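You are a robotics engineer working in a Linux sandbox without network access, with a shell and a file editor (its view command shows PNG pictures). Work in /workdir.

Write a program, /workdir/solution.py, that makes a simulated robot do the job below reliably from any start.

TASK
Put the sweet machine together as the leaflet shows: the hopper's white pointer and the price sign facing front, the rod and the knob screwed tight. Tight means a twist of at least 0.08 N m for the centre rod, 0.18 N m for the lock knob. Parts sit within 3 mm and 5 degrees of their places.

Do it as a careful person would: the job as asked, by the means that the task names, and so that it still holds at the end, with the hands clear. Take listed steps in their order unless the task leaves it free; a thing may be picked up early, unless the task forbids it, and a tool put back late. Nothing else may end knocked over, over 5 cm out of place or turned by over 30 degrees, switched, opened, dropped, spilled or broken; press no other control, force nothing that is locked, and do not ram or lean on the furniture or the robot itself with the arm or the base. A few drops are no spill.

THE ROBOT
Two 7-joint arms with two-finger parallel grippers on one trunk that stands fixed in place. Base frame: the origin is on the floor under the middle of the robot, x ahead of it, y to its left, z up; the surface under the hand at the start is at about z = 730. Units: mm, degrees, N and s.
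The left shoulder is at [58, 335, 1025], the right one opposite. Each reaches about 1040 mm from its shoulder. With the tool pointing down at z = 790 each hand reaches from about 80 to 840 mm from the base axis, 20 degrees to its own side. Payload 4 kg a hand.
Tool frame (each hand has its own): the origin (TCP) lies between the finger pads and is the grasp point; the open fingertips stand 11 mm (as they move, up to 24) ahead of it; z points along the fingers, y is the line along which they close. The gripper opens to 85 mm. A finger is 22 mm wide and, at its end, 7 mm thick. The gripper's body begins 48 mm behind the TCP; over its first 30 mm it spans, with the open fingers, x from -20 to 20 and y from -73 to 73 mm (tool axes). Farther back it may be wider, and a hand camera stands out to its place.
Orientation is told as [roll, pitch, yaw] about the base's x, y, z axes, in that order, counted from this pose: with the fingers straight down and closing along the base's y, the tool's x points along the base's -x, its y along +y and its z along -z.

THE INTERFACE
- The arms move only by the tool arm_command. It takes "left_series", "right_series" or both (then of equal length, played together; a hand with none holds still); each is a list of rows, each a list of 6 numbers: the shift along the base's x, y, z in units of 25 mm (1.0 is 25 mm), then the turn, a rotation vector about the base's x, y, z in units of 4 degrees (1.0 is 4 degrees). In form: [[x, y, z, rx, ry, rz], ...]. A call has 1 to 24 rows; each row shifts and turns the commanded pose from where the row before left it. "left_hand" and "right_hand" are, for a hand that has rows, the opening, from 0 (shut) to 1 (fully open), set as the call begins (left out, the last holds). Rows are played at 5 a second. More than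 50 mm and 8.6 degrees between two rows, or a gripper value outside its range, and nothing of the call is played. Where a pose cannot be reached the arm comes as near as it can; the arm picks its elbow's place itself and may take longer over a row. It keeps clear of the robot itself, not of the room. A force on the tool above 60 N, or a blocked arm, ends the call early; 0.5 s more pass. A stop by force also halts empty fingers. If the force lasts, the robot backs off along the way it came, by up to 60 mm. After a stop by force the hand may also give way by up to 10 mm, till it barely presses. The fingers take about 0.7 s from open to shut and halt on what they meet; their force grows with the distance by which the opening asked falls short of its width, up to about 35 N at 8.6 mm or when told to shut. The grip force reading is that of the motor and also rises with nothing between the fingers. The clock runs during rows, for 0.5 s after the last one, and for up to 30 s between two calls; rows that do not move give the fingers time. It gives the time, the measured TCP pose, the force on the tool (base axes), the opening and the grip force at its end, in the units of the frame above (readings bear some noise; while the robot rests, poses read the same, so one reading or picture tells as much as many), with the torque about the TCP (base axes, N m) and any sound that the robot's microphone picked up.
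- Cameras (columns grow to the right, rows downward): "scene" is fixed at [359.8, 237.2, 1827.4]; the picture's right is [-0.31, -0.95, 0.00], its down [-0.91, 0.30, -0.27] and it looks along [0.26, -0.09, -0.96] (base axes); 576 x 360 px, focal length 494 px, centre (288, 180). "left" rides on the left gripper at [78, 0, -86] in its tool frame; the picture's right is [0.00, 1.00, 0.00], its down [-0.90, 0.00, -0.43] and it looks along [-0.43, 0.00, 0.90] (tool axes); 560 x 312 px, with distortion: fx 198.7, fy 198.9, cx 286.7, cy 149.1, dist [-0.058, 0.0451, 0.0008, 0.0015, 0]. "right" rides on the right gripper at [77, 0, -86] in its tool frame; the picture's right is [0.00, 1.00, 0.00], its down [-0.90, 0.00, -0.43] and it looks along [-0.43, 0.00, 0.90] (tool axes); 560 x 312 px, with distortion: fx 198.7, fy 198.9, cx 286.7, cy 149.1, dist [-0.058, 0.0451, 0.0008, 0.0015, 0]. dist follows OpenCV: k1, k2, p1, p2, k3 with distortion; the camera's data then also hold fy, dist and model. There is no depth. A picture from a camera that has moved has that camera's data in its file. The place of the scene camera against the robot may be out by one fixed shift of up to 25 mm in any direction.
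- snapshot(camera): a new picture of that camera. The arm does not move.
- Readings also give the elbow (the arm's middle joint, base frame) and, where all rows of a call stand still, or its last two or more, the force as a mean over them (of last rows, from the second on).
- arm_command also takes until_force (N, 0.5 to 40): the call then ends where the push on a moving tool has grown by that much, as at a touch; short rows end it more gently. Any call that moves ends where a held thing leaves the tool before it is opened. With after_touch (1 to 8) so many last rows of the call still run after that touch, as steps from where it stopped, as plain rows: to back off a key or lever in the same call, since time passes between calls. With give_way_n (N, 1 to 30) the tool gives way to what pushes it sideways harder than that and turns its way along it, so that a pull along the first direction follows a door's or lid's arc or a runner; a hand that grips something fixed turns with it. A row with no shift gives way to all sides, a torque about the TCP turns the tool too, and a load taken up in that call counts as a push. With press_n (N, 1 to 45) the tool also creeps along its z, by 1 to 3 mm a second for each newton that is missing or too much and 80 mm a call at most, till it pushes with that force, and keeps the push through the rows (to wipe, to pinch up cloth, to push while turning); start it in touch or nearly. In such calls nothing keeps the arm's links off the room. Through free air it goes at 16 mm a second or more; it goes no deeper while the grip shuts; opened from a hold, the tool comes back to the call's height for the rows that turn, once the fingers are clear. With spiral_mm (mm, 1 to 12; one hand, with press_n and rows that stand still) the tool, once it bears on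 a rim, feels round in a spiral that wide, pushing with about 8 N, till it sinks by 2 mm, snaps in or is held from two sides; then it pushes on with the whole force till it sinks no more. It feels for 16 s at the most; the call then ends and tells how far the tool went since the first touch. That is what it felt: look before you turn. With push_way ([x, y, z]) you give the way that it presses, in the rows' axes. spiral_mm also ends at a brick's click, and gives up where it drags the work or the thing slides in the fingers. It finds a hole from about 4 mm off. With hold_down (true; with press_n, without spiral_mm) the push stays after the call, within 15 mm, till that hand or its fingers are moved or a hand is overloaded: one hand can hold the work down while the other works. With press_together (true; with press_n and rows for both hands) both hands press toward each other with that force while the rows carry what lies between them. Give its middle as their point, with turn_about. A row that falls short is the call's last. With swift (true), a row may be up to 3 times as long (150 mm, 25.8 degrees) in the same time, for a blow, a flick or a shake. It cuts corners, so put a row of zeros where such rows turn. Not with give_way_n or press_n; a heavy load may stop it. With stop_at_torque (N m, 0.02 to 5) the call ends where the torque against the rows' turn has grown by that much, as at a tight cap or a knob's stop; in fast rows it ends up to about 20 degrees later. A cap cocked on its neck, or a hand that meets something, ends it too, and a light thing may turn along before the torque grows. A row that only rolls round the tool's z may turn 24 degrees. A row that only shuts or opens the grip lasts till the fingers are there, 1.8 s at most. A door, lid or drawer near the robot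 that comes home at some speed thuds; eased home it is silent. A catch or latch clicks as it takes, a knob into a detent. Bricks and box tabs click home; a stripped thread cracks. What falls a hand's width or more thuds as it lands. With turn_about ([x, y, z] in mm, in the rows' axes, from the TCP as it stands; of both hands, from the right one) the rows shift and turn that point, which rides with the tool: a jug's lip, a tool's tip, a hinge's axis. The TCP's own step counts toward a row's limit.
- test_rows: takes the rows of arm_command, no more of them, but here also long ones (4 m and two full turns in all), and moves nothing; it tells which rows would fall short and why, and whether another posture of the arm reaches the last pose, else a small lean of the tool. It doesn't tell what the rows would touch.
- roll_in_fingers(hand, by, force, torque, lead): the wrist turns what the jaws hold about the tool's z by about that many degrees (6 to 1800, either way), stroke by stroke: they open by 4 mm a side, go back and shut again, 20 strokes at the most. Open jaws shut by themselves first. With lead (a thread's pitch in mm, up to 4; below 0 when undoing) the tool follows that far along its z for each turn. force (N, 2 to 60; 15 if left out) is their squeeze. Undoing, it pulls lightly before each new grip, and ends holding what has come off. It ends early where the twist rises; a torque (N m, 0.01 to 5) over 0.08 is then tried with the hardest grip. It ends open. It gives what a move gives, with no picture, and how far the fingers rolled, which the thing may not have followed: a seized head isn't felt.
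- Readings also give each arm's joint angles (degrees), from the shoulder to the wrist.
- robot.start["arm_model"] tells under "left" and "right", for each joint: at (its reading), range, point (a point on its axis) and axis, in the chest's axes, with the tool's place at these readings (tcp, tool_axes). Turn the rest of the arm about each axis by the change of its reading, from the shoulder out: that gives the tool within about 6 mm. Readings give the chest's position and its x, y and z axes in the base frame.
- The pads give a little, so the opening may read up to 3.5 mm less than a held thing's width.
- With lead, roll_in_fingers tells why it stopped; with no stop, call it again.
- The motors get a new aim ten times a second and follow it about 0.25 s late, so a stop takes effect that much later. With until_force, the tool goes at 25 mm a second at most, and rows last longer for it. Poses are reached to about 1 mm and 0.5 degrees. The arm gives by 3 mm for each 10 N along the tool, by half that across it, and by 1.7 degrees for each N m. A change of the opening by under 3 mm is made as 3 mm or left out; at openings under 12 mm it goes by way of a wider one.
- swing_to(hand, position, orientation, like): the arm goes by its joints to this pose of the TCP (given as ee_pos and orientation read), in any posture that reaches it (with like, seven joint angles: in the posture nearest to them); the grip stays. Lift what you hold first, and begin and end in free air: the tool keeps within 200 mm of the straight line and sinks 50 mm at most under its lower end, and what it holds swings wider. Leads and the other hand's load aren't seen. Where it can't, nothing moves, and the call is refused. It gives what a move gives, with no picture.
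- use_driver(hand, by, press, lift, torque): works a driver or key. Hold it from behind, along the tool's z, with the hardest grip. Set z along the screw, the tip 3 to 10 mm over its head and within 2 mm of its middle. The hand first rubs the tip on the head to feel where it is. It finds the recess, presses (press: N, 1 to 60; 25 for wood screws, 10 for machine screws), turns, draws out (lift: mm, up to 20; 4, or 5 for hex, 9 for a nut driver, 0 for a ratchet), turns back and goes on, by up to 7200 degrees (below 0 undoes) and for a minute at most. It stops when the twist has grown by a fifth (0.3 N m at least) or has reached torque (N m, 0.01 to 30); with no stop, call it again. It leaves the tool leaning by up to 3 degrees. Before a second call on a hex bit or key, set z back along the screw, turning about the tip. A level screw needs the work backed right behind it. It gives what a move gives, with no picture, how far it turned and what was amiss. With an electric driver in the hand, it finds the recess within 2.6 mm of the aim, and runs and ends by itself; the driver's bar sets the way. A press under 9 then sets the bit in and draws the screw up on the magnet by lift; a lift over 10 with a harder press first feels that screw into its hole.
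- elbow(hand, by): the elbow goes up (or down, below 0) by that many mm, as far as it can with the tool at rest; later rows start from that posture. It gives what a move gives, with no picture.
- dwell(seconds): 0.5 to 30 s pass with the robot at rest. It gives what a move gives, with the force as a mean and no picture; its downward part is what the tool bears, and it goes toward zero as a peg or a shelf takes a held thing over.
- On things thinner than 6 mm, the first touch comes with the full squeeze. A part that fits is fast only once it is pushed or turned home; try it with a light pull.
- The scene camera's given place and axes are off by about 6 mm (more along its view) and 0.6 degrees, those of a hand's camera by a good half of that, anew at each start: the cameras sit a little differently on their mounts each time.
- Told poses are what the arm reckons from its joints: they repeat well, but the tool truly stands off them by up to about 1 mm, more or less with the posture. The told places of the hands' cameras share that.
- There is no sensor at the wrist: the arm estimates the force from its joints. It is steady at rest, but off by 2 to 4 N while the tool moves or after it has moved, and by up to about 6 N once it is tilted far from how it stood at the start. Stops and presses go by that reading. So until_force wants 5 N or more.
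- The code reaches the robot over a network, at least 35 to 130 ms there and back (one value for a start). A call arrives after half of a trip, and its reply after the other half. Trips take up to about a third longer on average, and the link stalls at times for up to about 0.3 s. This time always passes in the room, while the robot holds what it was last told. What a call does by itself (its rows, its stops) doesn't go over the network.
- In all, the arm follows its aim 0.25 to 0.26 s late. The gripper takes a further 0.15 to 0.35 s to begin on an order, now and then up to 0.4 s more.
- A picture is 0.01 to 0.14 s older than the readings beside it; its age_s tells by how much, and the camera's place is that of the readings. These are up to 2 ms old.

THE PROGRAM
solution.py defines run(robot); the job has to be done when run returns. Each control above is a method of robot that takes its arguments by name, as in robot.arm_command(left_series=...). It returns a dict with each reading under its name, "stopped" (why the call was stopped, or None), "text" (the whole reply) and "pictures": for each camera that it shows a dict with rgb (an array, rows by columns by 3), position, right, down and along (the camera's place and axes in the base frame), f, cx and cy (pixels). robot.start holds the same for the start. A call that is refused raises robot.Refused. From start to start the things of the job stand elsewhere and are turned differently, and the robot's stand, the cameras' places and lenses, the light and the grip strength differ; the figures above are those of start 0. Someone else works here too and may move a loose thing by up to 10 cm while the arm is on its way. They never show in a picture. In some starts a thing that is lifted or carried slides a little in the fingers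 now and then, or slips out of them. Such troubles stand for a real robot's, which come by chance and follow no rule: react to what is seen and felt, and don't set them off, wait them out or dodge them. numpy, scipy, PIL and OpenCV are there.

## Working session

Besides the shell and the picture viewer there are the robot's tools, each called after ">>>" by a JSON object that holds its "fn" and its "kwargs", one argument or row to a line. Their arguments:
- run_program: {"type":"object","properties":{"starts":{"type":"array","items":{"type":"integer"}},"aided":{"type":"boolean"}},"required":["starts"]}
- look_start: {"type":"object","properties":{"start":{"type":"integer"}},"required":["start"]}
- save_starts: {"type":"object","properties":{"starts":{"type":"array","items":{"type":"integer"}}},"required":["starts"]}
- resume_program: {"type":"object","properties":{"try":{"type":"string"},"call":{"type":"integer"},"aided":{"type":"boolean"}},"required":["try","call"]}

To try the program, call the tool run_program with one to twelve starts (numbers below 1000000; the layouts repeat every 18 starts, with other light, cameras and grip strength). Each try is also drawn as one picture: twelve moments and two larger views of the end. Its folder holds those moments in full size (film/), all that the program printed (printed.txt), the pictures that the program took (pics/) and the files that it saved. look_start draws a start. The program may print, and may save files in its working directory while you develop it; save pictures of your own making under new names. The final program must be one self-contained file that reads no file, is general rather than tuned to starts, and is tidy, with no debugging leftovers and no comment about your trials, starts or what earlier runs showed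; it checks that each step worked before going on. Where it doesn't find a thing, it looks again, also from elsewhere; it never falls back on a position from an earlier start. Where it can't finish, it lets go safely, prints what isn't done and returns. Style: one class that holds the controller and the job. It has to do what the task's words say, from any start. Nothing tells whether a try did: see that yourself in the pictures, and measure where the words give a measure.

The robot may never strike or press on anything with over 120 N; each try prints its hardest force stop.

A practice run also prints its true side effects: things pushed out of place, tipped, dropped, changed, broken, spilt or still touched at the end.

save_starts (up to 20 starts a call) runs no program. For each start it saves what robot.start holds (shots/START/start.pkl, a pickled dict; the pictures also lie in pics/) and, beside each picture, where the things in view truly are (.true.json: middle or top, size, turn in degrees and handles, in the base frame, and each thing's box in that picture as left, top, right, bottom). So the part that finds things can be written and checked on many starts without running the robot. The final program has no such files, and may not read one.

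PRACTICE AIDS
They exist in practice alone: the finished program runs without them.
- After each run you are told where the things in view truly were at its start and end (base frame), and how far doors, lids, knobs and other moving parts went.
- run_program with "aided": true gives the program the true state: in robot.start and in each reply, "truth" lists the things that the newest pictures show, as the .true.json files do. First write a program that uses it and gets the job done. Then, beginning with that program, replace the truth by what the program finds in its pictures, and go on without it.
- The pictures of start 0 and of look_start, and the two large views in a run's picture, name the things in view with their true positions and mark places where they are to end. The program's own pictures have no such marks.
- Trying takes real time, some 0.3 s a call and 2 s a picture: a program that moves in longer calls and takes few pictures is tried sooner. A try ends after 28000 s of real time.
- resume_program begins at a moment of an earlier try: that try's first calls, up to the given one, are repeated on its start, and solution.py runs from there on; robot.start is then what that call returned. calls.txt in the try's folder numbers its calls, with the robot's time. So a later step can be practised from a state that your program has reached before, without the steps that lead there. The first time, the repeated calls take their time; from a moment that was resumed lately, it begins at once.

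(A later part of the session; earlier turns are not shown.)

```bash
cd /workdir && cat dev/e_plan.py
```

```text
# ---------------------------------------------------------------- reaching and planning

HANDS = ("left", "right")


def other_hand(hand):
    return HANDS[hand == "left"]


def side_of(hand):
    return 1 if hand == "left" else -1


def looking_at(point, facing, lean, span):
    """The tool's pose whose camera has the point before it, over the fingers."""
    return shift(*point) @ turn("z", facing) @ turn("y", lean) @ DOWN @ shift(*-(CAMERA + span * SIGHT))


def make_arm(model, chest):
    shoulder, elbow, wrist = np.array(model["point"])[[1, 3, 5]]
    return Record(shoulder=shoulder + chest, upper=norm(elbow - shoulder), fore=norm(wrist - elbow),
                  hand=norm(np.array(model["tcp"]) - wrist),
                  roll_sign=-np.sign(np.dot(model["axis"][6], model["tool_axes"][2])))


def posture(arm, poses):
    """With the elbow up: the wrist's distance from the shoulder, its bearing, its bend and the hand's roll."""
    pointing = poses[..., :3, 2]
    span = poses[..., :3, 3] - arm.hand * pointing - arm.shoulder
    reach = norm(span)
    along = np.minimum((reach ** 2 + arm.upper ** 2 - arm.fore ** 2) / (2 * reach), arm.upper)[..., None]
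    above = np.cross(unit(span), unit(np.cross(UP, span)))
    forearm = unit(span - along * unit(span) - np.sqrt(arm.upper ** 2 - along ** 2) * above)
    hinge = np.cross(forearm, pointing)
    bend = np.arctan2(norm(hinge), (forearm * pointing).sum(-1))
    roll = np.arctan2((poses[..., :3, 0] * hinge).sum(-1), -(poses[..., :3, 1] * hinge).sum(-1))
    return reach, np.degrees(np.arctan2(span[..., 1], span[..., 0])), np.degrees(bend), np.degrees(roll)


def strain(arm, poses, rolling=True):
    """How near the poses are to the arm's limits: 0 at ease, infinite out of reach."""
    reach, bearing, bend, roll = posture(arm, poses)
    total = 0.0
    for value, easy, limit in ((reach, 680, 727), (-reach, -330, -270), (bend, 95, 114), (-bend, -30, -12),
                               (np.abs(roll) * rolling, 125, 166), (np.abs(bearing), 80, 110)):
        share = np.maximum(value - easy, 0) / (limit - easy)
        total = total + np.where(share > 1, np.inf, 2 * share ** 2)
    return total


def within_reach(arm, pose, reach=715.0):
    """The pose, drawn level toward the shoulder as far as the arm needs."""
    span = pose[:3, 3] - arm.hand * pose[:3, 2] - arm.shoulder
    excess = norm(span[:2]) - np.sqrt(max(reach ** 2 - span[2] ** 2, 0))
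    return shift(*-unit(span[:2]) * max(excess, 0)) @ pose


def to_coordinates(arm, pose, roll=None):
    """Position, lean and turn of the tool, the turn counted as the last joint makes it."""
    _, bearing, _, usual = posture(arm, pose)
    lean = unit(np.cross(-UP, pose[:3, 2]))[:2] * np.degrees(np.arccos(np.clip(-pose[2, 2], -1, 1)))
    wound = bearing + 180 + (usual if roll is None else roll)
    facing = heading(-(twist([0, 0, 0, *-lean, 0]) @ pose)[:2, 0])
    return np.r_[pose[:3, 3], lean, wound + wrap(facing - wound)]


def from_coordinates(values):
    return twist([*values[:5], 0]) @ turn("z", values[5]) @ DOWN


def sweep(corners, step, angle=8.0):
    """Poses along the straight lines between coordinates."""
    poses = []
    for a, b in zip(corners, corners[1:]):
        count = int(np.ceil(max(norm((b - a)[:3]) / step, norm((b - a)[3:]) / angle)))
        poses += [from_coordinates(a + (b - a) * (k + 1) / count) for k in range(count)]
    return poses


def room(bodies, obstacles, enough=20.0):
    """The least gap between any of the placed bodies and the obstacles or the table."""
    gap = enough
    for body, pose in bodies:
        points = apply(pose, body.points)
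        low, high = points.min(0), points.max(0)
        gap = min(gap, low[2] - TABLE)
        for other, where in obstacles:
            centre = apply(where, (other.low + other.high) / 2)
            if norm(centre - np.clip(centre, low, high)) < norm(other.high - other.low) / 2 + gap:
                gap = clearance(body, pose, other, where, gap)
    return gap


def route(arm, start, roll, end, load, obstacles):
    """A way of the tool from start to end that keeps its load, (body, pose in the tool), clear."""
    first, last = to_coordinates(arm, start, roll), to_coordinates(arm, end)

    def gap_at(pose):
        return room([(body, pose @ offset) for body, offset in load], obstacles, 30.0)

    at_ends = gap_at(start), gap_at(end)
    best, step = None, 40.0 / len(load)
    for detour, height in itertools.product((0, 150), range(0, 401, 50)):
        corners = [first]
        for share, values in ((0, first), (0.5, (first + last) / 2), (1, last)):
            raised = np.r_[values[0] - detour * (share == 0.5), values[1], max(values[2], TABLE + height), values[3:]]
            raised[:3] = within_reach(arm, from_coordinates(raised), 722)[:3, 3]
            corners.append(raised)
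        corners.append(last)
        poses = sweep(corners, 15.0, 6.0)
        if not poses:
            return []
        if np.isinf(strain(arm, np.array(poses), rolling=False)).any():
            continue
        worst = np.inf
        for pose in poses:
            wanted = min(25.0, *(gap - 1 + max(norm((pose - there)[:2, 3]) - 5, 0) / 3
                                 for gap, there in zip(at_ends, (start, end))))
            worst = min(worst, gap_at(pose) - wanted)
            if worst < -15:
                break
        if worst >= 0:
            return sweep(corners, step)
        if worst >= -15 and (best is None or worst > best[0]):
            best = worst, corners
    return sweep(best[1], step) if best else None


def cheapest_chain(taking, leaving, passing, goals, legs=4):
    """The cheapest carries from place 0 to a goal, each as (way of holding, place); no place means a hand-over.

    taking and leaving are costs by place and way, passing by the giver's and the taker's way.
    """
    holding, history, best = taking[0], [], (np.inf, None)
    for _ in range(legs):
        options = holding + leaving + 6.0
        arrival, bringing = options.min(1), options.argmin(1)
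        goal = goals[arrival[goals].argmin()]
        if arrival[goal] < best[0]:
            chain = [(bringing[goal], goal)]
            for sources, ways in history[::-1]:
                source = sources[chain[0][0]]
                chain.insert(0, (ways[source], source) if source < len(ways) else (source - len(ways), None))
            best = arrival[goal], chain
        if best[0] <= holding.min() + 12.0:
            break
        onward = np.vstack([arrival[:, None] + taking, holding[:, None] + passing])
        holding = onward.min(0)
        history.append((onward.argmin(0), bringing))
    return best[1]


def passing_costs(ways):
    """A first guess at the cost of each hand-over, and a number that is the same for hand-overs of like shape."""
    poses = np.array([grasp.pose for _, grasp in ways])
    pads = [np.array([apply(grasp.pose, (0, side * (grasp.width / 2 + 4), fingertip(grasp.width) - 10))
                      for _, grasp in ways]) for side in (-1, 1)]
    apart = np.min([cdist(a, b) for a in pads for b in pads], 0)
    angles = np.degrees(np.arccos(np.clip(poses[:, :3, 2] @ poses[:, :3, 2].T, -1, 1)))
    left = np.array([hand == "left" for hand, _ in ways])
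    possible = (left[:, None] != left) & (angles > 75) & (apart > 17)
    shapes = ([1.3, 2.1, 0.7, 0] @ np.linalg.inv(poses)) @ (poses @ [37, 59, 83, 1]).T * np.where(left, 1, -1)
    return np.where(possible, 20 + ((angles - 115) / 30) ** 2 + 60 / apart.clip(17), np.inf), shapes


def meeting(arms, body, ways, spots, obstacles):
    """The part's pose for a hand-over between two ways of holding it, if there is one."""
    for (_, staying), (_, moving) in itertools.permutations(ways):
        shut, wide = gripper_shape(round(staying.width)), gripper_shape(round(moving.opening))
        if any(clearance(shut, staying.pose, wide, moving.pose @ shift(z=-back), 3.0) < 2 for back in (0, 15, 35)):
            return None
    grasps_of = dict(ways)
    across = unit(grasps_of["right"].pose[:3, 2] - grasps_of["left"].pose[:3, 2])
    aligned = inverse(turn("z", heading(across) - 90) @ turn("x", np.degrees(np.arcsin(across[2])))) @ shift(*-body.middle)
    turns = [turn("z", yaw) @ turn("x", tilt) @ turn("y", roll) @ aligned
             for yaw in range(-60, 61, 20) for tilt in (-20, 0, 20) for roll in range(0, 360, 20)]
    places = [shift(*spot, TABLE + height) for spot in spots for height in (130, 190, 250, 310)]
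    poses = np.reshape(np.reshape(places, (-1, 1, 4, 4)) @ turns, (-1, 4, 4))
    costs = (poses[:, 2, 3] - TABLE) / 150
    for hand, grasp in ways:
        tools = poses @ grasp.pose
        costs += strain(arms[hand], tools) + strain(arms[hand], tools @ shift(z=-STANDOFF)) / 2
        costs += (1 + tools[:, 2, 2]) ** 2 + np.where(tools[:, 2, 3] - TABLE < 120 * (1.5 + tools[:, 2, 2]), np.inf, 0)
    for number in np.argsort(costs)[:200:4]:
        bodies = [(gripper_shape(85), poses[number] @ grasp.pose @ shift(z=-back))
                  for _, grasp in ways for back in (0, STANDOFF)] + [(body, poses[number])]
        if costs[number] < 9 and room(bodies, obstacles, 30.0) >= 30:
            return poses[number]
    return None


def reach_costs(arms, ways, tools, raised):
    """The costs of taking and of leaving the part, by place and way."""
    leaning = np.degrees(np.arccos(np.clip(-tools[..., 2, 2], -1, 1)))
    leaving = np.where(leaning > 54, np.inf, (leaning / 25) ** 2 + (leaning / 38) ** 6)
    taking = np.zeros_like(leaving)
    for hand in HANDS:
        own = np.isfinite(leaving) & [way[0] == hand for way in ways]
        leaving[own] += np.maximum(strain(arms[hand], tools[own]), strain(arms[hand], raised[own]))
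        taking[own] = strain(arms[hand], tools[own] @ shift(z=-STANDOFF)) / 2
    return taking + leaving, leaving


def plan(arms, part, pose, seat, spots, obstacles, held=None):
    """The next step of the best plan that brings the part to its seat, if need be by free spots and hand-overs.

    A step with a grasp is to take the part, from the other hand at a meeting; one without is to put it at a target.
    """
    ways = [(held.hand, held.grasp)] if held else []
    ways += [(hand, grasp) for hand in HANDS for grasp in part.grasps]
    facings = ALL_ROUND if len(part.turns) < len(ALL_ROUND) else (0,)
    places = [pose] + [seat @ turn("z", angle) for angle in part.turns]
    goals = np.arange(1, len(places))
    places += [shift(*spot) @ turn("z", angle) @ rest for spot in spots for angle in facings for rest in part.stands]
    tools = np.array(places)[:, None] @ np.array([grasp.pose for _, grasp in ways])
    drops = np.array([max(grasp.ledge + 1.5 - part.seat[2, 3] - grasp.lowest, 0) for _, grasp in ways])
    tools[goals, :, 2, 3] += np.minimum(drops, part.entry)
    canted = np.array([shift(z=abs(angle) / 3) @ tools[0] @ turn("x", angle) for angle in (0, -8, 8)])
    costs = np.where([way[0] == "left" for way in ways], *(strain(arms[hand], canted) for hand in HANDS))
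    cants = (costs + [[0], [9], [9]]).argmin(0) * np.isfinite(drops)
    tools[0] = canted[cants, range(len(ways))]
    raised = tools.copy()
    raised[..., 2, 3] += LIFT
    raised[goals, :, 2, 3] += part.entry + HOVER - LIFT - np.minimum(drops, part.entry)
    taking, leaving = reach_costs(arms, ways, tools, raised)
    if part.screwed:
        for (angle, most), hand in itertools.product(((-65, 4), (-35, np.inf), (35, np.inf), (65, 4)), HANDS):
            own = np.ix_(goals, [way[0] == hand for way in ways])
            turned = shift(z=6) @ about(seat[:3, 3], angle) @ tools[own]
            leaving[own] += np.minimum(strain(arms[hand], turned) / 2, most)
    leaving[goals] += np.where(np.isinf(drops), np.inf, [grasp.cost for _, grasp in ways])
    leaving[goals[-1] + 1:] += norm(np.array(places)[goals[-1] + 1:, None, :2, 3] - pose[:2, 3]) / 200
    taking[0] += 9 * (cants > 0)
    taking[goals], leaving[0] = np.inf, np.inf
    passing, shapes = passing_costs(ways)
    same = np.unique(np.round(tools[..., :3, 1:] @ [100, 37, 1] + 0.123, 1).reshape(-1, 3), axis=0,
                     return_inverse=True)[1].reshape(taking.shape)
    checked, meetings = set(), {}
    if held:
        taking[0], taking[:, 0], passing[:, 0] = np.inf, np.inf, np.inf
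        taking[0, 0], same[0, 0] = 0.0, -1
        checked.add(-1)
    while chain := cheapest_chain(taking, leaving, passing, goals):
        stops = [(0, chain[0][0]), chain[-1][::-1]]
        pairs = []
        for (way, place), (onward, _) in zip(chain, chain[1:]):
            stops += [(place, way), (place, onward)] * (place is not None)
            pairs += [(way, onward)] * (place is None and (way, onward) not in meetings)
        stops = [stop for stop in stops if same[stop] not in checked]
        if stops:
            grasp, tool = ways[stops[0][1]][1], tools[stops[0]]
            wide = gripper_shape(round(grasp.opening))
            gap = room([(wide, tool @ shift(z=-grasp.slack)), (wide, raised[stops[0]]), (wide, tool @ shift(z=-30)),
                        (gripper_shape(round(grasp.width)), tool @ shift(z=-grasp.slack)),
                        (gripper_shape(85), tool @ shift(z=-STANDOFF))], obstacles, 8.0)
            checked.add(same[stops[0]])
            for costs in (taking, leaving):
                costs[same == same[stops[0]]] += np.inf if gap < 1 else 3 * (1 - gap / 8) ** 2
        elif pairs:
            meetings[pairs[0]] = meeting(arms, part.body, [ways[way] for way in pairs[0]], spots, obstacles)
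            if meetings[pairs[0]] is None:
                passing[np.abs(shapes - shapes[pairs[0]]) < 1e-5] = np.inf
        elif not held:
            hand, grasp = ways[chain[0][0]]
            return Record(hand=hand, grasp=grasp, approach=inverse(pose) @ tools[0, chain[0][0]], legs=len(chain))
        elif chain[0][1] is None:
            hand, grasp = ways[chain[1][0]]
            return Record(hand=hand, grasp=grasp, approach=grasp.pose, meeting=meetings[0, chain[1][0]], legs=len(chain))
        else:
            return Record(grasp=None, target=places[chain[0][1]], final=len(chain) == 1, drop=drops[0], legs=len(chain))
    return None


# ---------------------------------------------------------------- feeling for a seat
# The chances are kept on a grid of errors in x, y and yaw.

ERRORS = np.stack(np.meshgrid(*[np.linspace(-6, 6, 41)] * 2, np.linspace(-5, 5, 21), indexing="ij"), -1)


def first_chances(centre, angle, spreads):
    """Chances round a centre, with spreads along the heading angle, across it and in yaw."""
    return (1 + (((ERRORS - centre) @ turn("z", angle)[:3, :3] / spreads) ** 2).sum(-1) / 4) ** -3.5


def after_miss(chances, tried, keyed):
    return chances * (1 - 0.9 * np.exp(-(((ERRORS - tried) * [1 / 0.85, 1 / 0.85, keyed / 1.3]) ** 2).sum(-1) ** 2))


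def likeliest(chances, keyed):
    summed = gaussian_filter(chances, (1.2, 1.2, 0.8 * keyed))
    return ERRORS[np.unravel_index(summed.argmax(), summed.shape)]
```

```bash
cd /workdir && sed -n 1,400p dev/g_ctl.py
```

```text
# ---------------------------------------------------------------- the robot and the job

SURVEY = np.array([(520, 440), (700, 330), (480, 220), (660, 90), (480, -40)])
THREAD = 6 * 360
PITCH = 1.0


class Trouble(Exception):
    """A step did not work."""


class Assembler:
    def __init__(self, robot):
        self.robot = robot
        self.state = dict(robot.start)
        self.arms = {hand: make_arm(robot.start["arm_model"][hand], robot.start["chest position"]) for hand in HANDS}
        self.aims = {hand: self.tool(hand) for hand in HANDS}
        self.cameras = {hand: Record(error=np.zeros(7)) for hand in HANDS}
        self.parts = catalogue()
        self.things = fixtures() | self.parts
        self.poses = {}  # of the things on the table
        self.seated = {}  # the poses of the mounted parts in the base's frame
        self.doubtful = []  # mounted parts that did not pass their check
        self.missing = {}  # where things that have to be found again were last
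        self.ghosts = []  # (name, pose) where a part seemed to lie but could not be taken
        self.held = None
        self.working = "left"
        self.parked = set()
        self.table = None  # an outline within which there is table for sure

    # ------------------------------------------------------------ moving

    def call(self, control, **arguments):
        try:
            reply = getattr(self.robot, control)(**arguments)
        except self.robot.Refused as refusal:
            raise Trouble(f"refused: {refusal}") from refusal
        self.state.update(reply)
        return reply

    def tool(self, hand):
        pose = shift(*self.state[hand + "_ee_pos"])
        pose[:3, :3] = Rotation.from_euler("xyz", self.state[hand + "_orientation"], degrees=True).as_matrix()
        return pose @ DOWN

    def opening(self, hand):
        return self.state[hand + "_opening"]

    def play(self, hand, poses, opening=None, **options):
        """Takes the tool through the poses; gives why it stopped early, if it did."""
        rows = [(difference(a, b) / [25, 25, 25, 4, 4, 4]).tolist() for a, b in zip([self.aims[hand]] + poses, poses)]
        if opening is not None:
            options[hand + "_hand"] = float(np.clip(opening / 85, 0, 1))
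        size = int(np.ceil(len(rows) / np.ceil(len(rows) / 24)))
        for first in range(0, len(rows), size):
            reply = self.call("arm_command", **{hand + "_series": rows[first:first + size]}, **options)
            stop = reply["stopped"] or (any("out of reach" in key for key in reply) and "fell short")
            self.aims[hand] = self.tool(hand) if stop else poses[min(first + size, len(rows)) - 1]
            if stop and "left the tool" in stop:
                raise Trouble("it slipped from the fingers")
            if stop:
                return stop
        return None

    def glide(self, hand, target, step=30.0, angle=6.0, **options):
        start = self.aims[hand]
        change = difference(start, target)
        count = max(1, int(np.ceil(max(norm(change[:3]) / step, norm(change[3:]) / angle))))
        poses = []
        for share in np.arange(1, count + 1) / count:
            pose = twist(change * share)
            pose[:3, :3] = pose[:3, :3] @ start[:3, :3]
            poses.append(shift(*start[:3, 3]) @ pose)
        return self.play(hand, poses, **options)

    def rest(self, hand):
        """Lets the arm come to rest and counts further moves from where it truly stands."""
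        self.call("dwell", seconds=0.5)
        self.aims[hand] = self.tool(hand)

    def settle(self, hand, target, within=0.4, tries=3):
        """Brings the tool onto a near target, as exactly as it goes."""
        for _ in range(tries):
            error = difference(self.tool(hand), target)
            if norm(error[:3]) < within and norm(error[3:]) < within:
                return
            self.glide(hand, target, step=10)
            self.rest(hand)

    def lower(self, hand, goal, beyond=3.0):
        """Lowers the tool gently to the goal, or beyond, till it touches; gives how far it stays over the goal."""
        self.glide(hand, shift(z=-beyond) @ goal, step=1.0, until_force=6)
        self.rest(hand)
        return self.tool(hand)[2, 3] - goal[2, 3]

    def grip(self, hand, opening):
        self.play(hand, [self.aims[hand]], opening)
        return self.opening(hand)

    def placed(self, without=None):
        """The bodies on the table and in the machine, with their poses."""
        poses = dict(self.poses)
        if "base" in poses and without != "base":
            poses |= {name: poses["base"] @ seat for name, seat in self.seated.items()}
        return [(self.things[name].body, pose) for name, pose in poses.items() if name != without]

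    def laden(self, hand):
        return bool(self.held) and self.held.hand == hand

    def held_pose(self):
        return self.tool(self.held.hand) @ self.held.offset

    def load(self, hand):
        """The bodies that move with the tool, with their poses in it."""
        load = [(gripper_shape(round(self.opening(hand))), np.eye(4))]
        if self.laden(hand):
            load.append((self.parts[self.held.name].body, self.held.offset))
        return load

    def obstacles(self, hand):
        """What is in this hand's way, the other hand and its forearm included."""
        other = other_hand(hand)
        tool = self.tool(other)
        wrist = tool[:3, 3] - self.arms[other].hand * tool[:3, 2]
        way = unit(np.array(self.state[other + "_elbow"]) - wrist)
        forearm = shift(*wrist) @ turn("z", heading(way)) @ turn("y", np.degrees(np.arccos(way[2])))
        return self.placed() + [(body, tool @ offset) for body, offset in self.load(other)] + [
            (LIMB, forearm), (LIMB, tool @ shift(z=-470))]

    def travel(self, hand, target, opening=None):
        """Goes to the target through free air, and opens the fingers there if they are empty."""
        self.parked.discard(hand)
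        for _ in range(3):
            roll = self.state[hand + "_joint angles"][6] * self.arms[hand].roll_sign
            poses = route(self.arms[hand], self.aims[hand], roll, target, self.load(hand), self.obstacles(hand))
            if poses is None:
                raise Trouble(f"no free way for the {hand} hand")
            stop = self.play(hand, poses + [target])
            if stop not in (None, "fell short"):
                raise Trouble(stop)
            if stop or abs(self.state[hand + "_joint angles"][2]) > 40:
                self.call("elbow", hand=hand, by=200)
                self.aims[hand] = self.tool(hand)
            if stop is None:
                if opening is not None and not self.laden(hand) and abs(opening - self.opening(hand)) > 3:
                    self.grip(hand, opening)
                return
        raise Trouble(f"the {hand} hand does not get there")

    def park(self, hand):
        side = side_of(hand)
        self.travel(hand, shift(420, side * 520, TABLE + 330) @ turn("z", 180 + side * 27) @ DOWN, 85)
        self.parked.add(hand)

    def use(self, hand):
        """Makes room for this hand to work."""
        if other_hand(hand) not in self.parked:
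            self.park(other_hand(hand))
        self.working = hand

    # ------------------------------------------------------------ looking

    def view_in(self, reply, hand):
        return make_view(reply["pictures"][hand], self.cameras[hand], self.tool(hand), self.opening(hand))

    def look(self, hand):
        self.rest(hand)
        return self.view_in(self.call("snapshot", camera=hand), hand)

    def viewpoints(self, hand, point, span, leans=range(-20, 51, 10)):
        """Free tool poses that show the point from about that far, one for each side, the easiest first."""
        found, obstacles = [], self.obstacles(hand)
        for facing in range(0, 360, 30):
            poses = np.array([looking_at(point, facing, lean, span + more) for more in (0, 40, 80) for lean in leans])
            costs = strain(self.arms[hand], poses) + [more + (lean / 30) ** 2 for more in range(3) for lean in leans]
            for cost, pose in sorted(zip(costs, poses), key=lambda pair: pair[0]):
                if np.isfinite(cost) and room([(gripper_shape(85), pose)], obstacles, 35.0) >= 35:
                    found.append(Record(cost=cost, pose=pose, facing=facing, side=-turn("z", facing)[:3, 0]))
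                    break
        return sorted(found, key=lambda viewpoint: viewpoint.cost)

    def look_round(self, point, span, count, hand=None):
        """Views of the point from several sides."""
        if hand is None:
            hand = min(HANDS, key=lambda hand: norm(point - self.arms[hand].shoulder) - 100 * (hand == self.working)
                       + 500 * self.laden(hand))
        self.use(hand)
        viewpoints = self.viewpoints(hand, point, span, range(-10, 51, 10))
        chosen, views = viewpoints[:1], []
        while len(chosen) < min(count, len(viewpoints)):
            chosen.append(max(viewpoints, key=lambda one: min(
                abs(wrap(one.facing - other.facing)) or -np.inf for other in chosen) - 8 * one.cost))
        for viewpoint in sorted(chosen, key=lambda one: to_coordinates(self.arms[hand], one.pose)[5]):
            with contextlib.suppress(Trouble):
                self.travel(hand, viewpoint.pose, 85)
                views.append(self.look(hand))
        return views

    def look_from(self, hand, point, sides, span, leans):
        """A view of the point from as near one of the sides as the hand gets; the idle hand keeps to its own half."""
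        viewpoints = [one for one in self.viewpoints(hand, point, span, leans)
                      if hand == self.working or one.side[1] * side_of(hand) > 0.4]
        views = []
        for viewpoint in sorted(viewpoints, key=lambda one: one.cost - 6 * np.dot(sides, one.side).max())[:3]:
            with contextlib.suppress(Trouble):
                self.travel(hand, viewpoint.pose, 85)
                views.append(self.look(hand))
                break
        if hand != self.working:
            self.use(self.working)
        return views

    def scan(self, offset=(0, 0)):
        """Views of the whole table from high up."""
        views = []
        for hand in HANDS:
            self.use(hand)
            side = side_of(hand)
            for x, y in (SURVEY + offset) * [1, side] + [0, min(60 * side, 0)]:
                self.travel(hand, within_reach(self.arms[hand], looking_at((x, y, TABLE), 90 * side, 18, 430)), 85)
                views.append(self.look(hand))
        return views

    # ------------------------------------------------------------ finding things

    def survey(self):
        """Finds the base, corrects the cameras' mounts on it, and finds all else."""
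        views = [self.view_in(self.robot.start, hand) for hand in HANDS] + self.scan()
        sheets = [lay_out(view, WORKTOP, 6.0) for view in views]
        for name in ("base", "leaflet"):
            self.poses[name] = self.candidates(name, sheets)[0][1]
        self.calibrate(views)
        sheets = [lay_out(view, WORKTOP, 3.0) for view in views]
        found = {}
        for name in SEARCH_ORDER:
            found[name] = self.candidates(name, sheets)
            self.poses[name] = found[name][0][1]
        for name in SEARCH_ORDER:
            if not self.decide(name, found[name], views):
                self.missing[name] = found[name][0][1]
        self.table = cv2.convexHull(np.float32(np.vstack(
            [apply(pose, body.corners)[:, :2] for body, pose in self.placed("leaflet")])))

    def calibrate(self, views):
        guess, body = upright(self.poses["base"]), self.things["base"].body
        for hand in HANDS[::-1]:
            views = views + self.look_round(apply(guess, [20, -25, 40]), 260, 4, hand)

        def place(x):
            self.cameras["left"].error, self.cameras["right"].error = x[3:10], x[10:]
            return [guess @ shift(*x[:2]) @ turn("z", x[2])] * len(views)

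        x, share = fit([(view, body, ()) for view in views], place, [10, 10, 5] + [3, 3, 4, 0.4, 0.4, 0.4, 0.3] * 2,
                       (4, 4, 3, 3, 2, 2, 1.5, 1.5, 1, 1, 0.8, 0.8))
        if share < 0.35:
            raise Trouble("the base is not found")
        self.poses["base"] = place(x)[0]

    def candidates(self, name, sheets):
        """The poses at which the sheets seem to show the thing, each with its score, the best first."""
        thing, found = self.things[name], []
        guesses = [(1.25, self.poses["block"] @ berth) for berth in thing.berths if "block" in self.poses]
        guesses += [(1.0, self.missing[name])] if name in self.missing else []
        for score, pose in search(sheets, thing, self.placed(name), guesses, name in self.missing.keys() & self.parts):
            failures = sum(other == name and alike(pose, ghost) and norm((pose - ghost)[:3] @ [*thing.body.middle, 1]) < 12
                           for other, ghost in self.ghosts)
            found.append((score * 0.8 ** failures, pose))
        return sorted(found, key=lambda pair: -pair[0])

    def candidates_near(self, name, views, point, radius):
        sheets = [lay_out(view, point[:2] + [[-radius], [radius]], 3.0) for view in views]
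        return self.candidates(name, sheets) if views else []

    def decide(self, name, found, views, least=0.36):
        """Settles on one of the candidates, after closer looks if they leave a doubt. Tells whether there was one."""
        thing, looked, closer = self.things[name], [], []
        if convincing(thing, found) and self.orient(name, found[0][1], views):
            return True
        for score, pose in found:
            middle = apply(pose, thing.body.middle)
            if len(looked) < 3 and score > 0.6 * found[0][0] and all(norm(middle - other) > 50 for other in looked):
                looked.append(middle)
                self.poses[name] = pose
                views = self.look_round(middle, 240, 3)
                near = self.candidates_near(name, views, middle, norm(thing.body.high - thing.body.low) + middle[2] - TABLE)
                closer += [(0.7 * better + 0.3 * max(score, better / 2), pose, views) for better, pose in near[:1]]
                if near and near[0][0] > 0.52:
                    break
        self.poses.pop(name, None)
        score, pose, views = max(closer, key=lambda entry: entry[0], default=(0, None, None))
        if score > least:
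            self.orient(name, pose, views)
        return score > least

    def orient(self, name, pose, views):
        """Notes the thing's pose, choosing among its twins by its badge. Tells whether no doubt is left."""
        thing = self.things[name]
        self.poses[name] = pose
        if not thing.badge:
            return True
        before = self.missing.get(name, pose)
        twins = sorted((pose @ twin for twin in thing.badge.twins), key=lambda twin: norm(difference(before, twin)[3:]))
        shown = [badge_shown(views, thing, twin, self.placed(name)) for twin in twins]
        self.poses[name] = twins[np.argmax(np.array(shown) - np.arange(len(twins)) / 1000)]
        return max(shown) > 0.1

    def truer_twin(self, name, pose, views, cover=()):
        """How the part is turned from this pose, if its badge shows that it is."""
        part = self.parts[name]
        twins = part.badge.twins if part.badge else ()
        shown = [badge_shown(views, part, pose @ twin, [*cover, *self.placed(name)]) for twin in twins]
        return twins[np.argmax(shown)] if twins and max(shown) > max(shown[0], 0) + 0.06 else None

    def gone(self, name, point, views):
        """Whether the thing lay near the point, but the views of that place do not show it."""
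        body, pose = self.things[name].body, self.poses[name]
        if norm((apply(pose, body.middle) - point)[:2]) > 220:
            return False
        return 0 < refine(views, body, pose, self.placed(name), (1, 1, 0.5, 0.5, 0.5, 1.5))[1] < 0.33 * body.clarity

    def relocate(self, name, neighbours=True):
        """Looks for a missing thing round where it was last, then all over the table; and after its neighbours."""
        last = np.r_[apply(self.missing[name], self.things[name].body.middle)[:2], TABLE + 20]
        views = self.look_round(last, 340, 3)
        moved_too = [other for other in SEARCH_ORDER if neighbours and other in self.poses and self.gone(other, last, views)]
        self.missing |= {other: self.poses.pop(other) for other in moved_too}
        for other in moved_too:
            self.relocate(other, False)
        done = self.decide(name, self.candidates_near(name, views, last, 210), views)
        for offset, least in (((0, 0), 0.36), ((-130, 60), 0.33), ((70, -60), 0.28)):
            if not done:
                views = self.scan(offset)
                found = self.candidates(name, [lay_out(view, WORKTOP, 3.0) for view in views])
                done = self.decide(name, found, views, least)
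        if not done:
            raise LookupError(f"the {name} is not found")
        del self.missing[name]

    def relocate_base(self):
        for span in (340, 420):
            middle = apply(self.missing["base"], [20, -25, 40])
            views = self.look_round(middle, span, 4)
            fits = [self.machine_in(views, guess) for _, guess in self.candidates_near("base", views, middle, 260)[:5]]
            base, share = max(fits, key=lambda pair: pair[1], default=(None, 0))
            if share > 0.38:
                self.poses["base"] = base
                del self.missing["base"]
                return
        raise LookupError("the base is not found")

    def confirm(self, name, pose, views, cover):
        """A part's pose, refined from near views; the last of them has to show it where it is expected."""
        part, others = self.parts[name], cover + self.placed(name)
        berths = [shift(z=TABLE) @ berth for berth in part.berths]
        resting = any(alike(pose @ twin, rest) for rest in part.rests + part.tumbles + berths
                      for twin in (part.badge.twins if part.badge else [np.eye(4)]))
        seen, _ = refine(views, part.body, pose, others, RESTING if resting else PERCHED, (5, 4, 3, 2, 1.5, 1, 1))
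        _, share = refine(views[-1:], part.body, seen, others, (0.5,) * 6, (1.5, 1.2))
        if share < 0.4 * part.body.clarity or norm((seen - pose)[:3] @ [*part.body.middle, 1]) > 8:
            raise Trouble("it is not where it was")
        self.mind_badge(name, seen, views, cover)
        return seen

    def mind_badge(self, name, pose, views, cover):
        """Gives up the step if the part, held or about to be taken, proves to be turned otherwise than thought."""
        twin = self.truer_twin(name, pose, views, cover)
        if twin is None:
            return
        if self.held:
            held = self.held
            held.offset, held.origin = held.offset @ twin, None if held.origin is None else held.origin @ twin
            held.grasp = Record(**vars(held.grasp) | dict(pose=inverse(twin) @ held.grasp.pose))
        else:
            self.missing[name] = pose @ twin
        raise Trouble("it is the other way round")

    def machine_in(self, views, guess, cover=()):
        """The base's pose as the views show it and the parts on it, and the share of their edges met."""
        items = [(self.things["base"].body, np.eye(4))]
        items += [(self.parts[name].body, seat) for name, seat in self.seated.items()]
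        base = upright(guess)
        sightings = [(view, body, [*cover, *((other, base @ seat) for other, seat in items if other is not body)])
                     for view in views for body, _ in items]
        x, share = fit(sightings, lambda x: [base @ twist([*x[:3], 0, 0, x[3]]) @ seat for _, seat in items] * len(views),
                       (2, 2, 0.7, 1), (4, 3, 2, 1.5, 1, 1, 0.8))
        return base @ twist([*x[:3], 0, 0, x[3]]), share

    def measure(self, name, pose, views, pivot, prior, starts, cover=(), carried=()):
        """Fits the machine and a part at it. Gives the part's pose as the first view has it, and the lesser share.

        The part may have moved about the pivot, a pose, by about the prior from one of the starts.
        carried are views in which it lay in the same fingers as in the first, but elsewhere.
        """
        body, cover = self.parts[name].body, list(cover)
        bases, shares = zip(*(self.machine_in([view], self.poses["base"], cover + [(body, pose)]) for view in views))
        if max(shares) > 0.25:
            self.poses["base"] = bases[0]
        elif len(views) > 1:
```

```bash
cd /workdir && sed -n 401,800p dev/g_ctl.py
```

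```text
            self.missing["base"] = self.poses["base"]
            raise Trouble("the base is not where it was")
        frames = [base @ inverse(bases[0]) for base in bases] + [view.tool @ inverse(views[0].tool) for view in carried]
        sightings = [(view, body, cover * (view.camera is not views[0].camera) + self.placed(name))
                     for view in [*views, *carried]]
        pose, share = fit_part(sightings, frames, pose, pivot, prior, starts)
        return pose, min(share, max(shares))

    def look_aside(self, hand):
        """A view from close by, which shows the held part against another background."""
        here, load, obstacles = self.aims[hand], self.load(hand), self.placed()
        aside = max((shift(*way) @ here for way in itertools.product((-18, 18), (-18, 18), (30, 5))), key=lambda pose: (
            room([(body, pose @ offset) for body, offset in load], obstacles, 12.0) - strain(self.arms[hand], pose)))
        self.glide(hand, aside, step=5, until_force=10)
        view = self.look(hand)
        self.glide(hand, here, step=5, until_force=10)
        return view

    def measure_held(self, afresh=False, helped=False):
        """Finds how the part lies in the fingers and where the machine is, with the other hand's help if need be.

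        Afresh, it has to hang free.
        """
        held, part = self.held, self.parts[self.held.name]
        carried = [self.look_aside(held.hand)] if afresh else []
        views, tool = [self.look(held.hand)], self.tool(held.hand)
        if helped:
            front = -0.4 * self.poses["base"][:3, 1]
            views += self.look_from(other_hand(held.hand), apply(tool @ held.offset, part.body.middle),
                                    [front + tool[:3, 1], front - tool[:3, 1]], 230, (-45, -35, -25))
        cover = [(gripper_shape(round(self.opening(held.hand))), tool)]
        pose, share = self.measure(held.name, tool @ held.offset, views, tool, (3, 0.7, 3, 1.5, 4, 2.5),
                                   SLIDES if afresh or not part.slim else SLIDES[:1], cover, carried)
        if share < 0.38 and not helped:
            return self.measure_held(afresh, True)
        if share < 0.22:
            raise Trouble("it does not lie in the fingers as it should")
        held.offset = inverse(tool) @ pose
        return self.mind_badge(held.name, pose, views, cover) if helped else None

    def review_grip(self):
        """Finds how the part lies in the fingers, away from the machine."""
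        held, view = self.held, self.look(self.held.hand)
        seen, _ = fit_part([(view, self.parts[held.name].body, ())], [np.eye(4)], view.tool @ held.offset, view.tool,
                           (2, 0.7, 2, 1.5, 4, 1.5), SLIDES)
        held.offset = inverse(view.tool) @ seen

    def free_spots(self, name, near):
        """Places well on the table with room for this part: two near the point, more in the middle."""
        grid = np.array(list(itertools.product(range(250, 850, 15), range(-600, 600, 15), [TABLE + 4])), float)
        body = self.parts[name].body
        radius = norm((body.high - body.low)[:2]) / 2
        inside = np.array([cv2.pointPolygonTest(self.table, point[:2], True) for point in grid]) - 0.6 * radius
        free = np.min([distance(other.solids, apply(inverse(pose), grid)) for other, pose in self.placed(name)], 0)
        free -= radius
        worth = np.where((free > 15) & (inside > 0), np.minimum(free, 70) + np.minimum(inside, 80) / 2, -np.inf)
        spots = []
        for centre in [near[:2]] * 2 + [(520, -50)] * 4:
            best = np.argmax(worth - norm(grid[:, :2] - centre) / 12)
            if np.isfinite(worth[best]):
                spots.append(grid[best, :2])
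                worth[norm(grid - grid[best]) < 100] = -np.inf
        return spots

    # ------------------------------------------------------------ handling parts

    def take(self, name, step):
        """Takes the part from where it lies, or from the other hand."""
        hand, grasp, giver, cover = step.hand, step.grasp, self.held, []
        if giver:
            self.bring(step.meeting)
            self.review_grip()
            pose, self.working = self.held_pose(), hand
            cover = [(gripper_shape(round(giver.width)), self.tool(giver.hand))]
        else:
            self.use(hand)
            pose = self.poses[name]
        self.travel(hand, pose @ step.approach @ shift(z=-STANDOFF), 85)
        if not giver:
            self.missing[name] = self.poses.pop(name)
        views = [self.look(hand)]
        pose = self.confirm(name, pose, views, cover)
        self.grip(hand, grasp.opening)
        self.glide(hand, pose @ step.approach @ shift(z=-25), step=4, until_force=10)
        pose = self.confirm(name, pose, views + [self.look(hand)], cover)
        self.ghosts += [] if giver else [(name, pose)]
        self.close_on(hand, pose @ step.approach, grasp)
        if giver:
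            self.let_go(-STANDOFF * self.tool(giver.hand)[:3, 2])
        else:
            del self.missing[name], self.ghosts[-1]
        self.held = Record(name=name, hand=hand, grasp=grasp, offset=inverse(grasp.pose), origin=None if giver else pose,
                           width=self.opening(hand), troubles=0)
        if not giver and not self.lift_out(25):
            raise Trouble("it does not come free")

    def close_on(self, hand, target, grasp):
        """Brings the open fingers gently to the target and shuts them on the part."""
        self.settle(hand, target @ shift(z=-25), 0.7, 2)
        self.glide(hand, target, step=2, until_force=8)
        self.rest(hand)
        if norm(difference(self.tool(hand), target)[:3]) > 3 + grasp.slack:
            raise Trouble("the fingers meet something")
        self.settle(hand, target, 0.7, 2)
        if not max(grasp.width - 4.5, 1) < self.grip(hand, grasp.width - 13) < grasp.width + 3:
            raise Trouble("the fingers miss it")

    def over_seat(self, name, pose):
        """How high the part is over its seat; endless if it is not in line with that."""
        x, y, z = apply(inverse(self.poses["base"] @ self.parts[name].seat), pose[:3, 3])
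        return z if np.hypot(x, y) < 12 and z > -6 else np.inf

    def threaded(self):
        return self.parts[self.held.name].screwed and self.over_seat(self.held.name, self.held_pose()) < 4.5

    def lift_out(self, force):
        """Lifts the held part free of the table or the machine, unless it is screwed on. Tells whether that worked."""
        hand, pose = self.held.hand, self.held_pose()
        inside = self.parts[self.held.name].entry + HOVER - self.over_seat(self.held.name, pose)
        rise = max(inside, 5) if np.isfinite(inside) else LIFT
        return self.threaded() or not self.glide(hand, shift(z=rise) @ self.aims[hand], step=4, until_force=force)

    def holding(self):
        return abs(self.opening(self.held.hand) - self.held.width) < min(3, self.held.width / 2)

    def bring(self, pose):
        """Carries the held part to a pose: up first, then across."""
        hand, target = self.held.hand, pose @ inverse(self.held.offset)
        self.use(hand)
        if target[2, 3] > self.aims[hand][2, 3]:
            raised = shift(z=target[2, 3] - self.aims[hand][2, 3]) @ self.aims[hand]
            self.travel(hand, within_reach(self.arms[hand], raised, 722))
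        self.travel(hand, target)
        if not self.holding():
            raise Trouble("it slipped from the fingers")

    def let_go(self, way):
        """Opens the fingers and draws them away by a shift in the base's axes."""
        hand, opening = self.held.hand, self.held.grasp.opening
        self.held = None
        self.grip(hand, opening)
        self.glide(hand, shift(*way) @ self.aims[hand], step=5, until_force=15)

    def put_down(self, pose):
        """Sets the held part on the table, or feels it back into the block."""
        held, chances = self.held, first_chances(0, 0, (1, 1, 0.1))
        self.bring(shift(z=30) @ pose)
        self.review_grip()
        for _ in range(12 if self.parts[held.name].berths else 1):
            x, y, _ = likeliest(chances, False)
            goal = shift(x, y) @ pose @ inverse(held.offset)
            self.glide(held.hand, shift(z=22) @ goal, step=5, until_force=8)
            if self.lower(held.hand, goal, 6.0) < 8:
                break
            chances = after_miss(chances, (x, y, 0), False)
        self.poses[held.name] = pose
        self.let_go(-50 * goal[:3, 2])

    def put_back(self):
        """Returns the held part to where it was taken; one from the other hand goes to a free spot."""
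        held, pose = self.held, self.held.origin
        if pose is None:
            hanging = turn("z", 180) @ DOWN @ shift(*-held.offset[:3, 3]) @ held.offset
            spots = self.free_spots(held.name, self.held_pose()[:2, 3]) + [self.table.mean((0, 1))]
            pose = shift(*spots[0]) @ lying(self.parts[held.name].body, hanging)
        self.put_down(pose)
        self.missing[held.name] = self.poses.pop(held.name)

    def put_in(self, step):
        name, hand = self.held.name, self.held.hand
        part = self.parts[name]
        seat = inverse(self.poses["base"]) @ step.target
        again = self.threaded()
        if not again:
            self.bring(shift(z=part.entry + HOVER) @ step.target)
            self.insert(seat, step.drop)
        if part.screwed:
            self.screw(hand, again)
        self.missing[name] = self.poses["base"] @ seat
        self.let_go((max(part.entry - step.drop, 25) + HOVER) * UP)
        self.check(name, seat, step.drop)

    def insert(self, seat, drop):
        """Lowers the held part to its seat, or drop over it. Where it catches, it is lifted and tried a little aside."""
        held, hand, part = self.held, self.held.hand, self.parts[self.held.name]
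        keyed, foot = part.period > 1, part.body.corners[part.body.corners[:, 2] < 3]
        self.measure_held(True, part.slim)
        angle = heading((inverse(self.poses["base"] @ seat) @ self.tool(hand))[:2, 0])
        centre = 0.7 * apply(inverse(seat), self.seated[part.host][:3, 3]) * [1, 1, 0] if part.host else 0
        chances = first_chances(centre, angle, (1.5, 0.8, 0.8 if keyed else 0.1))
        caught, home = part.entry + 1, drop + 2.0 if drop else part.leeway
        if part.screwed:
            aside = shift(*4.5 * unit(self.tool(hand)[:2, 1])) @ self.poses["base"] @ seat @ inverse(held.offset)
            self.settle(hand, shift(z=part.entry + 6) @ aside)
            caught = self.lower(hand, aside, 0.0)
            home = caught - 2.3
            self.glide(hand, shift(z=4) @ self.aims[hand])
        for peck in range(28):
            x, y, yaw = likeliest(chances, keyed)
            frame, offset = self.poses["base"] @ seat, held.offset
            goal = frame @ shift(x, y) @ turn("z", yaw) @ inverse(offset)
            self.settle(hand, shift(z=caught + 3) @ goal, tries=2)
            left = self.lower(hand, goal, 0.5 - drop if drop else 3.0) - 0.05 * peck
            if not self.holding():
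                raise Trouble("it slipped from the fingers")
            reached = inverse(frame) @ self.tool(hand)
            if left < home and not part.screwed:
                self.measure_held()
                heights = apply(reached @ held.offset, foot)[:, 2]
                pushed_up = (heights - apply(reached @ offset, foot)[:, 2]).max()
                left = min(left + max(pushed_up - 0.7, 0), heights.max() - 0.5)
            if left < home:
                return
            tried = difference(np.eye(4), reached @ offset)[[0, 1, 5]]
            if keyed and left < min(caught, part.entry) - 8:
                chances = first_chances(tried, angle, (0.7, 0.6, 1.5))
            chances, caught = after_miss(chances, tried, keyed), left + 0.05 * peck
            self.glide(hand, shift(z=3.5) @ self.aims[hand])
            if peck % 5 == 1 and not part.screwed:
                afresh = peck % 10 == 6 and caught > part.entry - 8 and self.lift_out(12)
                self.measure_held(afresh, peck % 10 == 6)
        held.troubles += 1
        raise Trouble("it does not go in")

    def swing_of(self, hand, axis):
        """The turns about the axis, from the tool's pose, between which the hand can go; a multiple of 60 apart."""
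        tool, load, obstacles = self.tool(hand), gripper_shape(50), self.placed()
        ends = []
        for way in (-10, 10):
            angle = 0
            while abs(angle) < 300:
                pose = about(axis, angle + way) @ tool
                if strain(self.arms[hand], pose) > 2.6 or room([(load, shift(z=8) @ pose)], obstacles, 5.0) < 3:
                    break
                angle += way
            ends.append(angle)
        stroke = min((ends[1] - ends[0]) // 60 * 60, 240)
        if not stroke:
            raise Trouble("no room to turn")
        first = np.clip(stroke / 2, ends[0] + stroke, ends[1])
        return first, first - stroke

    def turn_hand(self, hand, start, axis, angles, sink=0.0, step=8.0, **options):
        """Turns the tool, from its start pose, between two angles about the upright axis."""
        count = max(1, int(np.ceil(abs(angles[1] - angles[0]) / step)))
        poses = [shift(z=-sink * share) @ about(axis, angles[0] + (angles[1] - angles[0]) * share) @ start
                 for share in np.arange(1, count + 1) / count]
        return self.play(hand, poses, **options)

    def screw(self, hand, again):
        """Turns the held part down its thread, stroke by stroke, till it stands fast in the fingers or has to."""
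        part, start, width = self.parts[self.held.name], self.tool(hand), self.opening(hand)
        axis = (start @ self.held.offset)[:3, 3]
        first, last = self.swing_of(hand, axis)
        height = self.over_seat(self.held.name, self.held_pose())
        angle, turned, twists = 0, THREAD - 360 * max(height, 1) / PITCH if again else 0, []
        while turned < THREAD + 1400:
            if angle == last:
                self.grip(hand, width + 12)
                self.turn_hand(hand, start, axis, (last, first), step=20, swift=True)
                self.rest(hand)
                self.settle(hand, about(axis, first) @ start, 1.0)
                self.grip(hand, 0)
                if not self.holding():
                    raise Trouble("it is not on its thread")
                angle = first
            step = min(angle - last, 20 if turned > THREAD - 600 else 120)
            sink = step / 360 * PITCH * (turned < THREAD + 180)
            jammed = self.turn_hand(hand, start, axis, (angle, angle - step), sink, stop_at_torque=0.7)
            if jammed and turned < THREAD - 360:
                raise Trouble("it jams on its thread")
            start, angle, turned = shift(z=-sink) @ start, angle - step, turned + step
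            if turned > THREAD - 600:
                twists.append(self.state[hand + "_moment"][2])
            spread = part.flats and turned > THREAD - 360 and self.opening(hand) > width + 0.8
            slipping = turned > THREAD + 420 and np.mean(twists[-12:]) > np.mean(twists[:12]) + 0.1
            if jammed or spread or slipping:
                return

    def check(self, name, seat, drop=0.0):
        """Looks whether the part that was let go sits in its seat; looks from more sides before saying no."""
        part, hand = self.parts[name], self.working
        views = [self.look(hand)]
        for sides in ([(0, -1)], [(1, -0.3), (-1, -0.3)] + [(0.5, 1)] * bool(part.badge)):
            expected = self.poses[name] = self.poses["base"] @ seat
            for side in sides:
                views += self.look_from(hand, apply(expected, part.body.middle), [self.poses["base"][:3, :2] @ side],
                                        200, (-20, -10, 0))
            del self.poses[name]
            pose, share = self.measure(name, expected, views, expected, (1, 1, 2, 2, 2, 2),
                                       MISFITS + [(0, 0, height, 0, 0, 0) for height in np.arange(18, drop + 4, 6)])
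            twin = self.truer_twin(name, pose, views)
            pose = pose if twin is None else pose @ twin
            error = difference(*(there @ shift(*part.body.middle) for there in (self.poses["base"] @ seat, pose)))
            sits = share > 0.3 and norm(error[:3]) < 2.8 and norm(error[3:5]) < 3.8 and abs(error[5]) < 4.5
            if sits and (not part.badge or badge_shown(views, part, pose, self.placed(name)) > 0.05):
                break
        if share > 0.3:
            self.poses[name] = pose
            del self.missing[name]
        if not sits:
            raise Trouble("it does not sit right")
        self.seated[name] = inverse(self.poses["base"]) @ self.poses.pop(name)

    # ------------------------------------------------------------ the job

    def get_clear(self, keep=True):
        """After a trouble: draws the hands away. A part that is still held is kept, once, or else put back."""
        for hand in sorted(set(HANDS) - self.parked, key=self.laden):
            self.rest(hand)
            if self.laden(hand):
                self.held.troubles += 1
                with contextlib.suppress(Trouble):
                    if self.holding() and not self.threaded() and self.lift_out(12):
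                        if keep and self.held.troubles < 2:
                            return
                        self.put_back()
                self.rest(hand)
            if self.laden(hand):
                self.missing[self.held.name], self.held = self.held_pose(), None
            self.grip(hand, self.opening(hand) + 14)
            self.glide(hand, self.aims[hand] @ shift(z=-60), step=5, until_force=15)
            raised = shift(z=max(TABLE + 250 - self.aims[hand][2, 3], 20)) @ self.aims[hand]
            self.glide(hand, within_reach(self.arms[hand], raised), step=20)

    def next_step(self, name):
        """Finds whatever is missing, and plans what to do next with the part."""
        if "base" in self.missing:
            self.relocate_base()
        for thing in SEARCH_ORDER:
            if thing in self.missing:
                self.relocate(thing)
        part, pose = self.parts[name], self.held_pose() if self.held else self.poses[name]
        return plan(self.arms, part, pose, self.poses["base"] @ part.seat, self.free_spots(name, pose[:2, 3]),
                    self.placed(name), self.held)

    def mount(self, name):
        troubles = 0
        for _ in range(40):
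            try:
                step = self.next_step(name)
                if step is None:
                    if not self.held and self.over_seat(name, self.poses[name]) < 5:
                        self.doubtful.append(name)
                        self.seated[name] = inverse(self.poses["base"]) @ self.poses.pop(name)
                        return
                    if not self.held:
                        self.ghosts.append((name, self.poses[name]))
                        self.missing[name] = self.poses.pop(name)
                    raise Trouble("there is no way to go on with it")
                if self.held and self.threaded():
                    step = Record(grasp=None, final=True, target=self.poses["base"] @ self.parts[name].seat, drop=0.0)
                if step.grasp:
                    self.take(name, step)
                elif step.final:
                    self.put_in(step)
                    return
                else:
                    self.put_down(step.target)
            except Trouble as trouble:
                troubles += 1
                if troubles > 10:
                    break
                print(f"{name}: {trouble}; trying again")
                self.get_clear()
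        raise LookupError(f"the {name} cannot be mounted")

    def recheck(self, name):
        """Looks again at a part that only stands in its place, and mounts it anew if it has shifted."""
        self.missing[name] = self.poses["base"] @ self.seated.pop(name)
        try:
            self.check(name, self.parts[name].seat)
        except Trouble as trouble:
            print(f"{name}: {trouble}; trying again")
            self.mount(name)

    def assemble(self):
        try:
            self.survey()
            for name in self.parts:
                self.mount(name)
            for name in ("catch dish", "price sign"):
                self.recheck(name)
            print("The sweet machine is together.")
        except (Trouble, LookupError) as trouble:
            print(f"Stopped: {trouble}. Not mounted:", ", ".join(name for name in self.parts if name not in self.seated))
            with contextlib.suppress(Trouble):
                self.get_clear(keep=False)
        if self.doubtful:
            print("Out of reach, and perhaps not quite in place:", ", ".join(self.doubtful))
        try:
            self.park(self.working)
        except Trouble as trouble:
            print("The hand is not parked:", trouble)
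```

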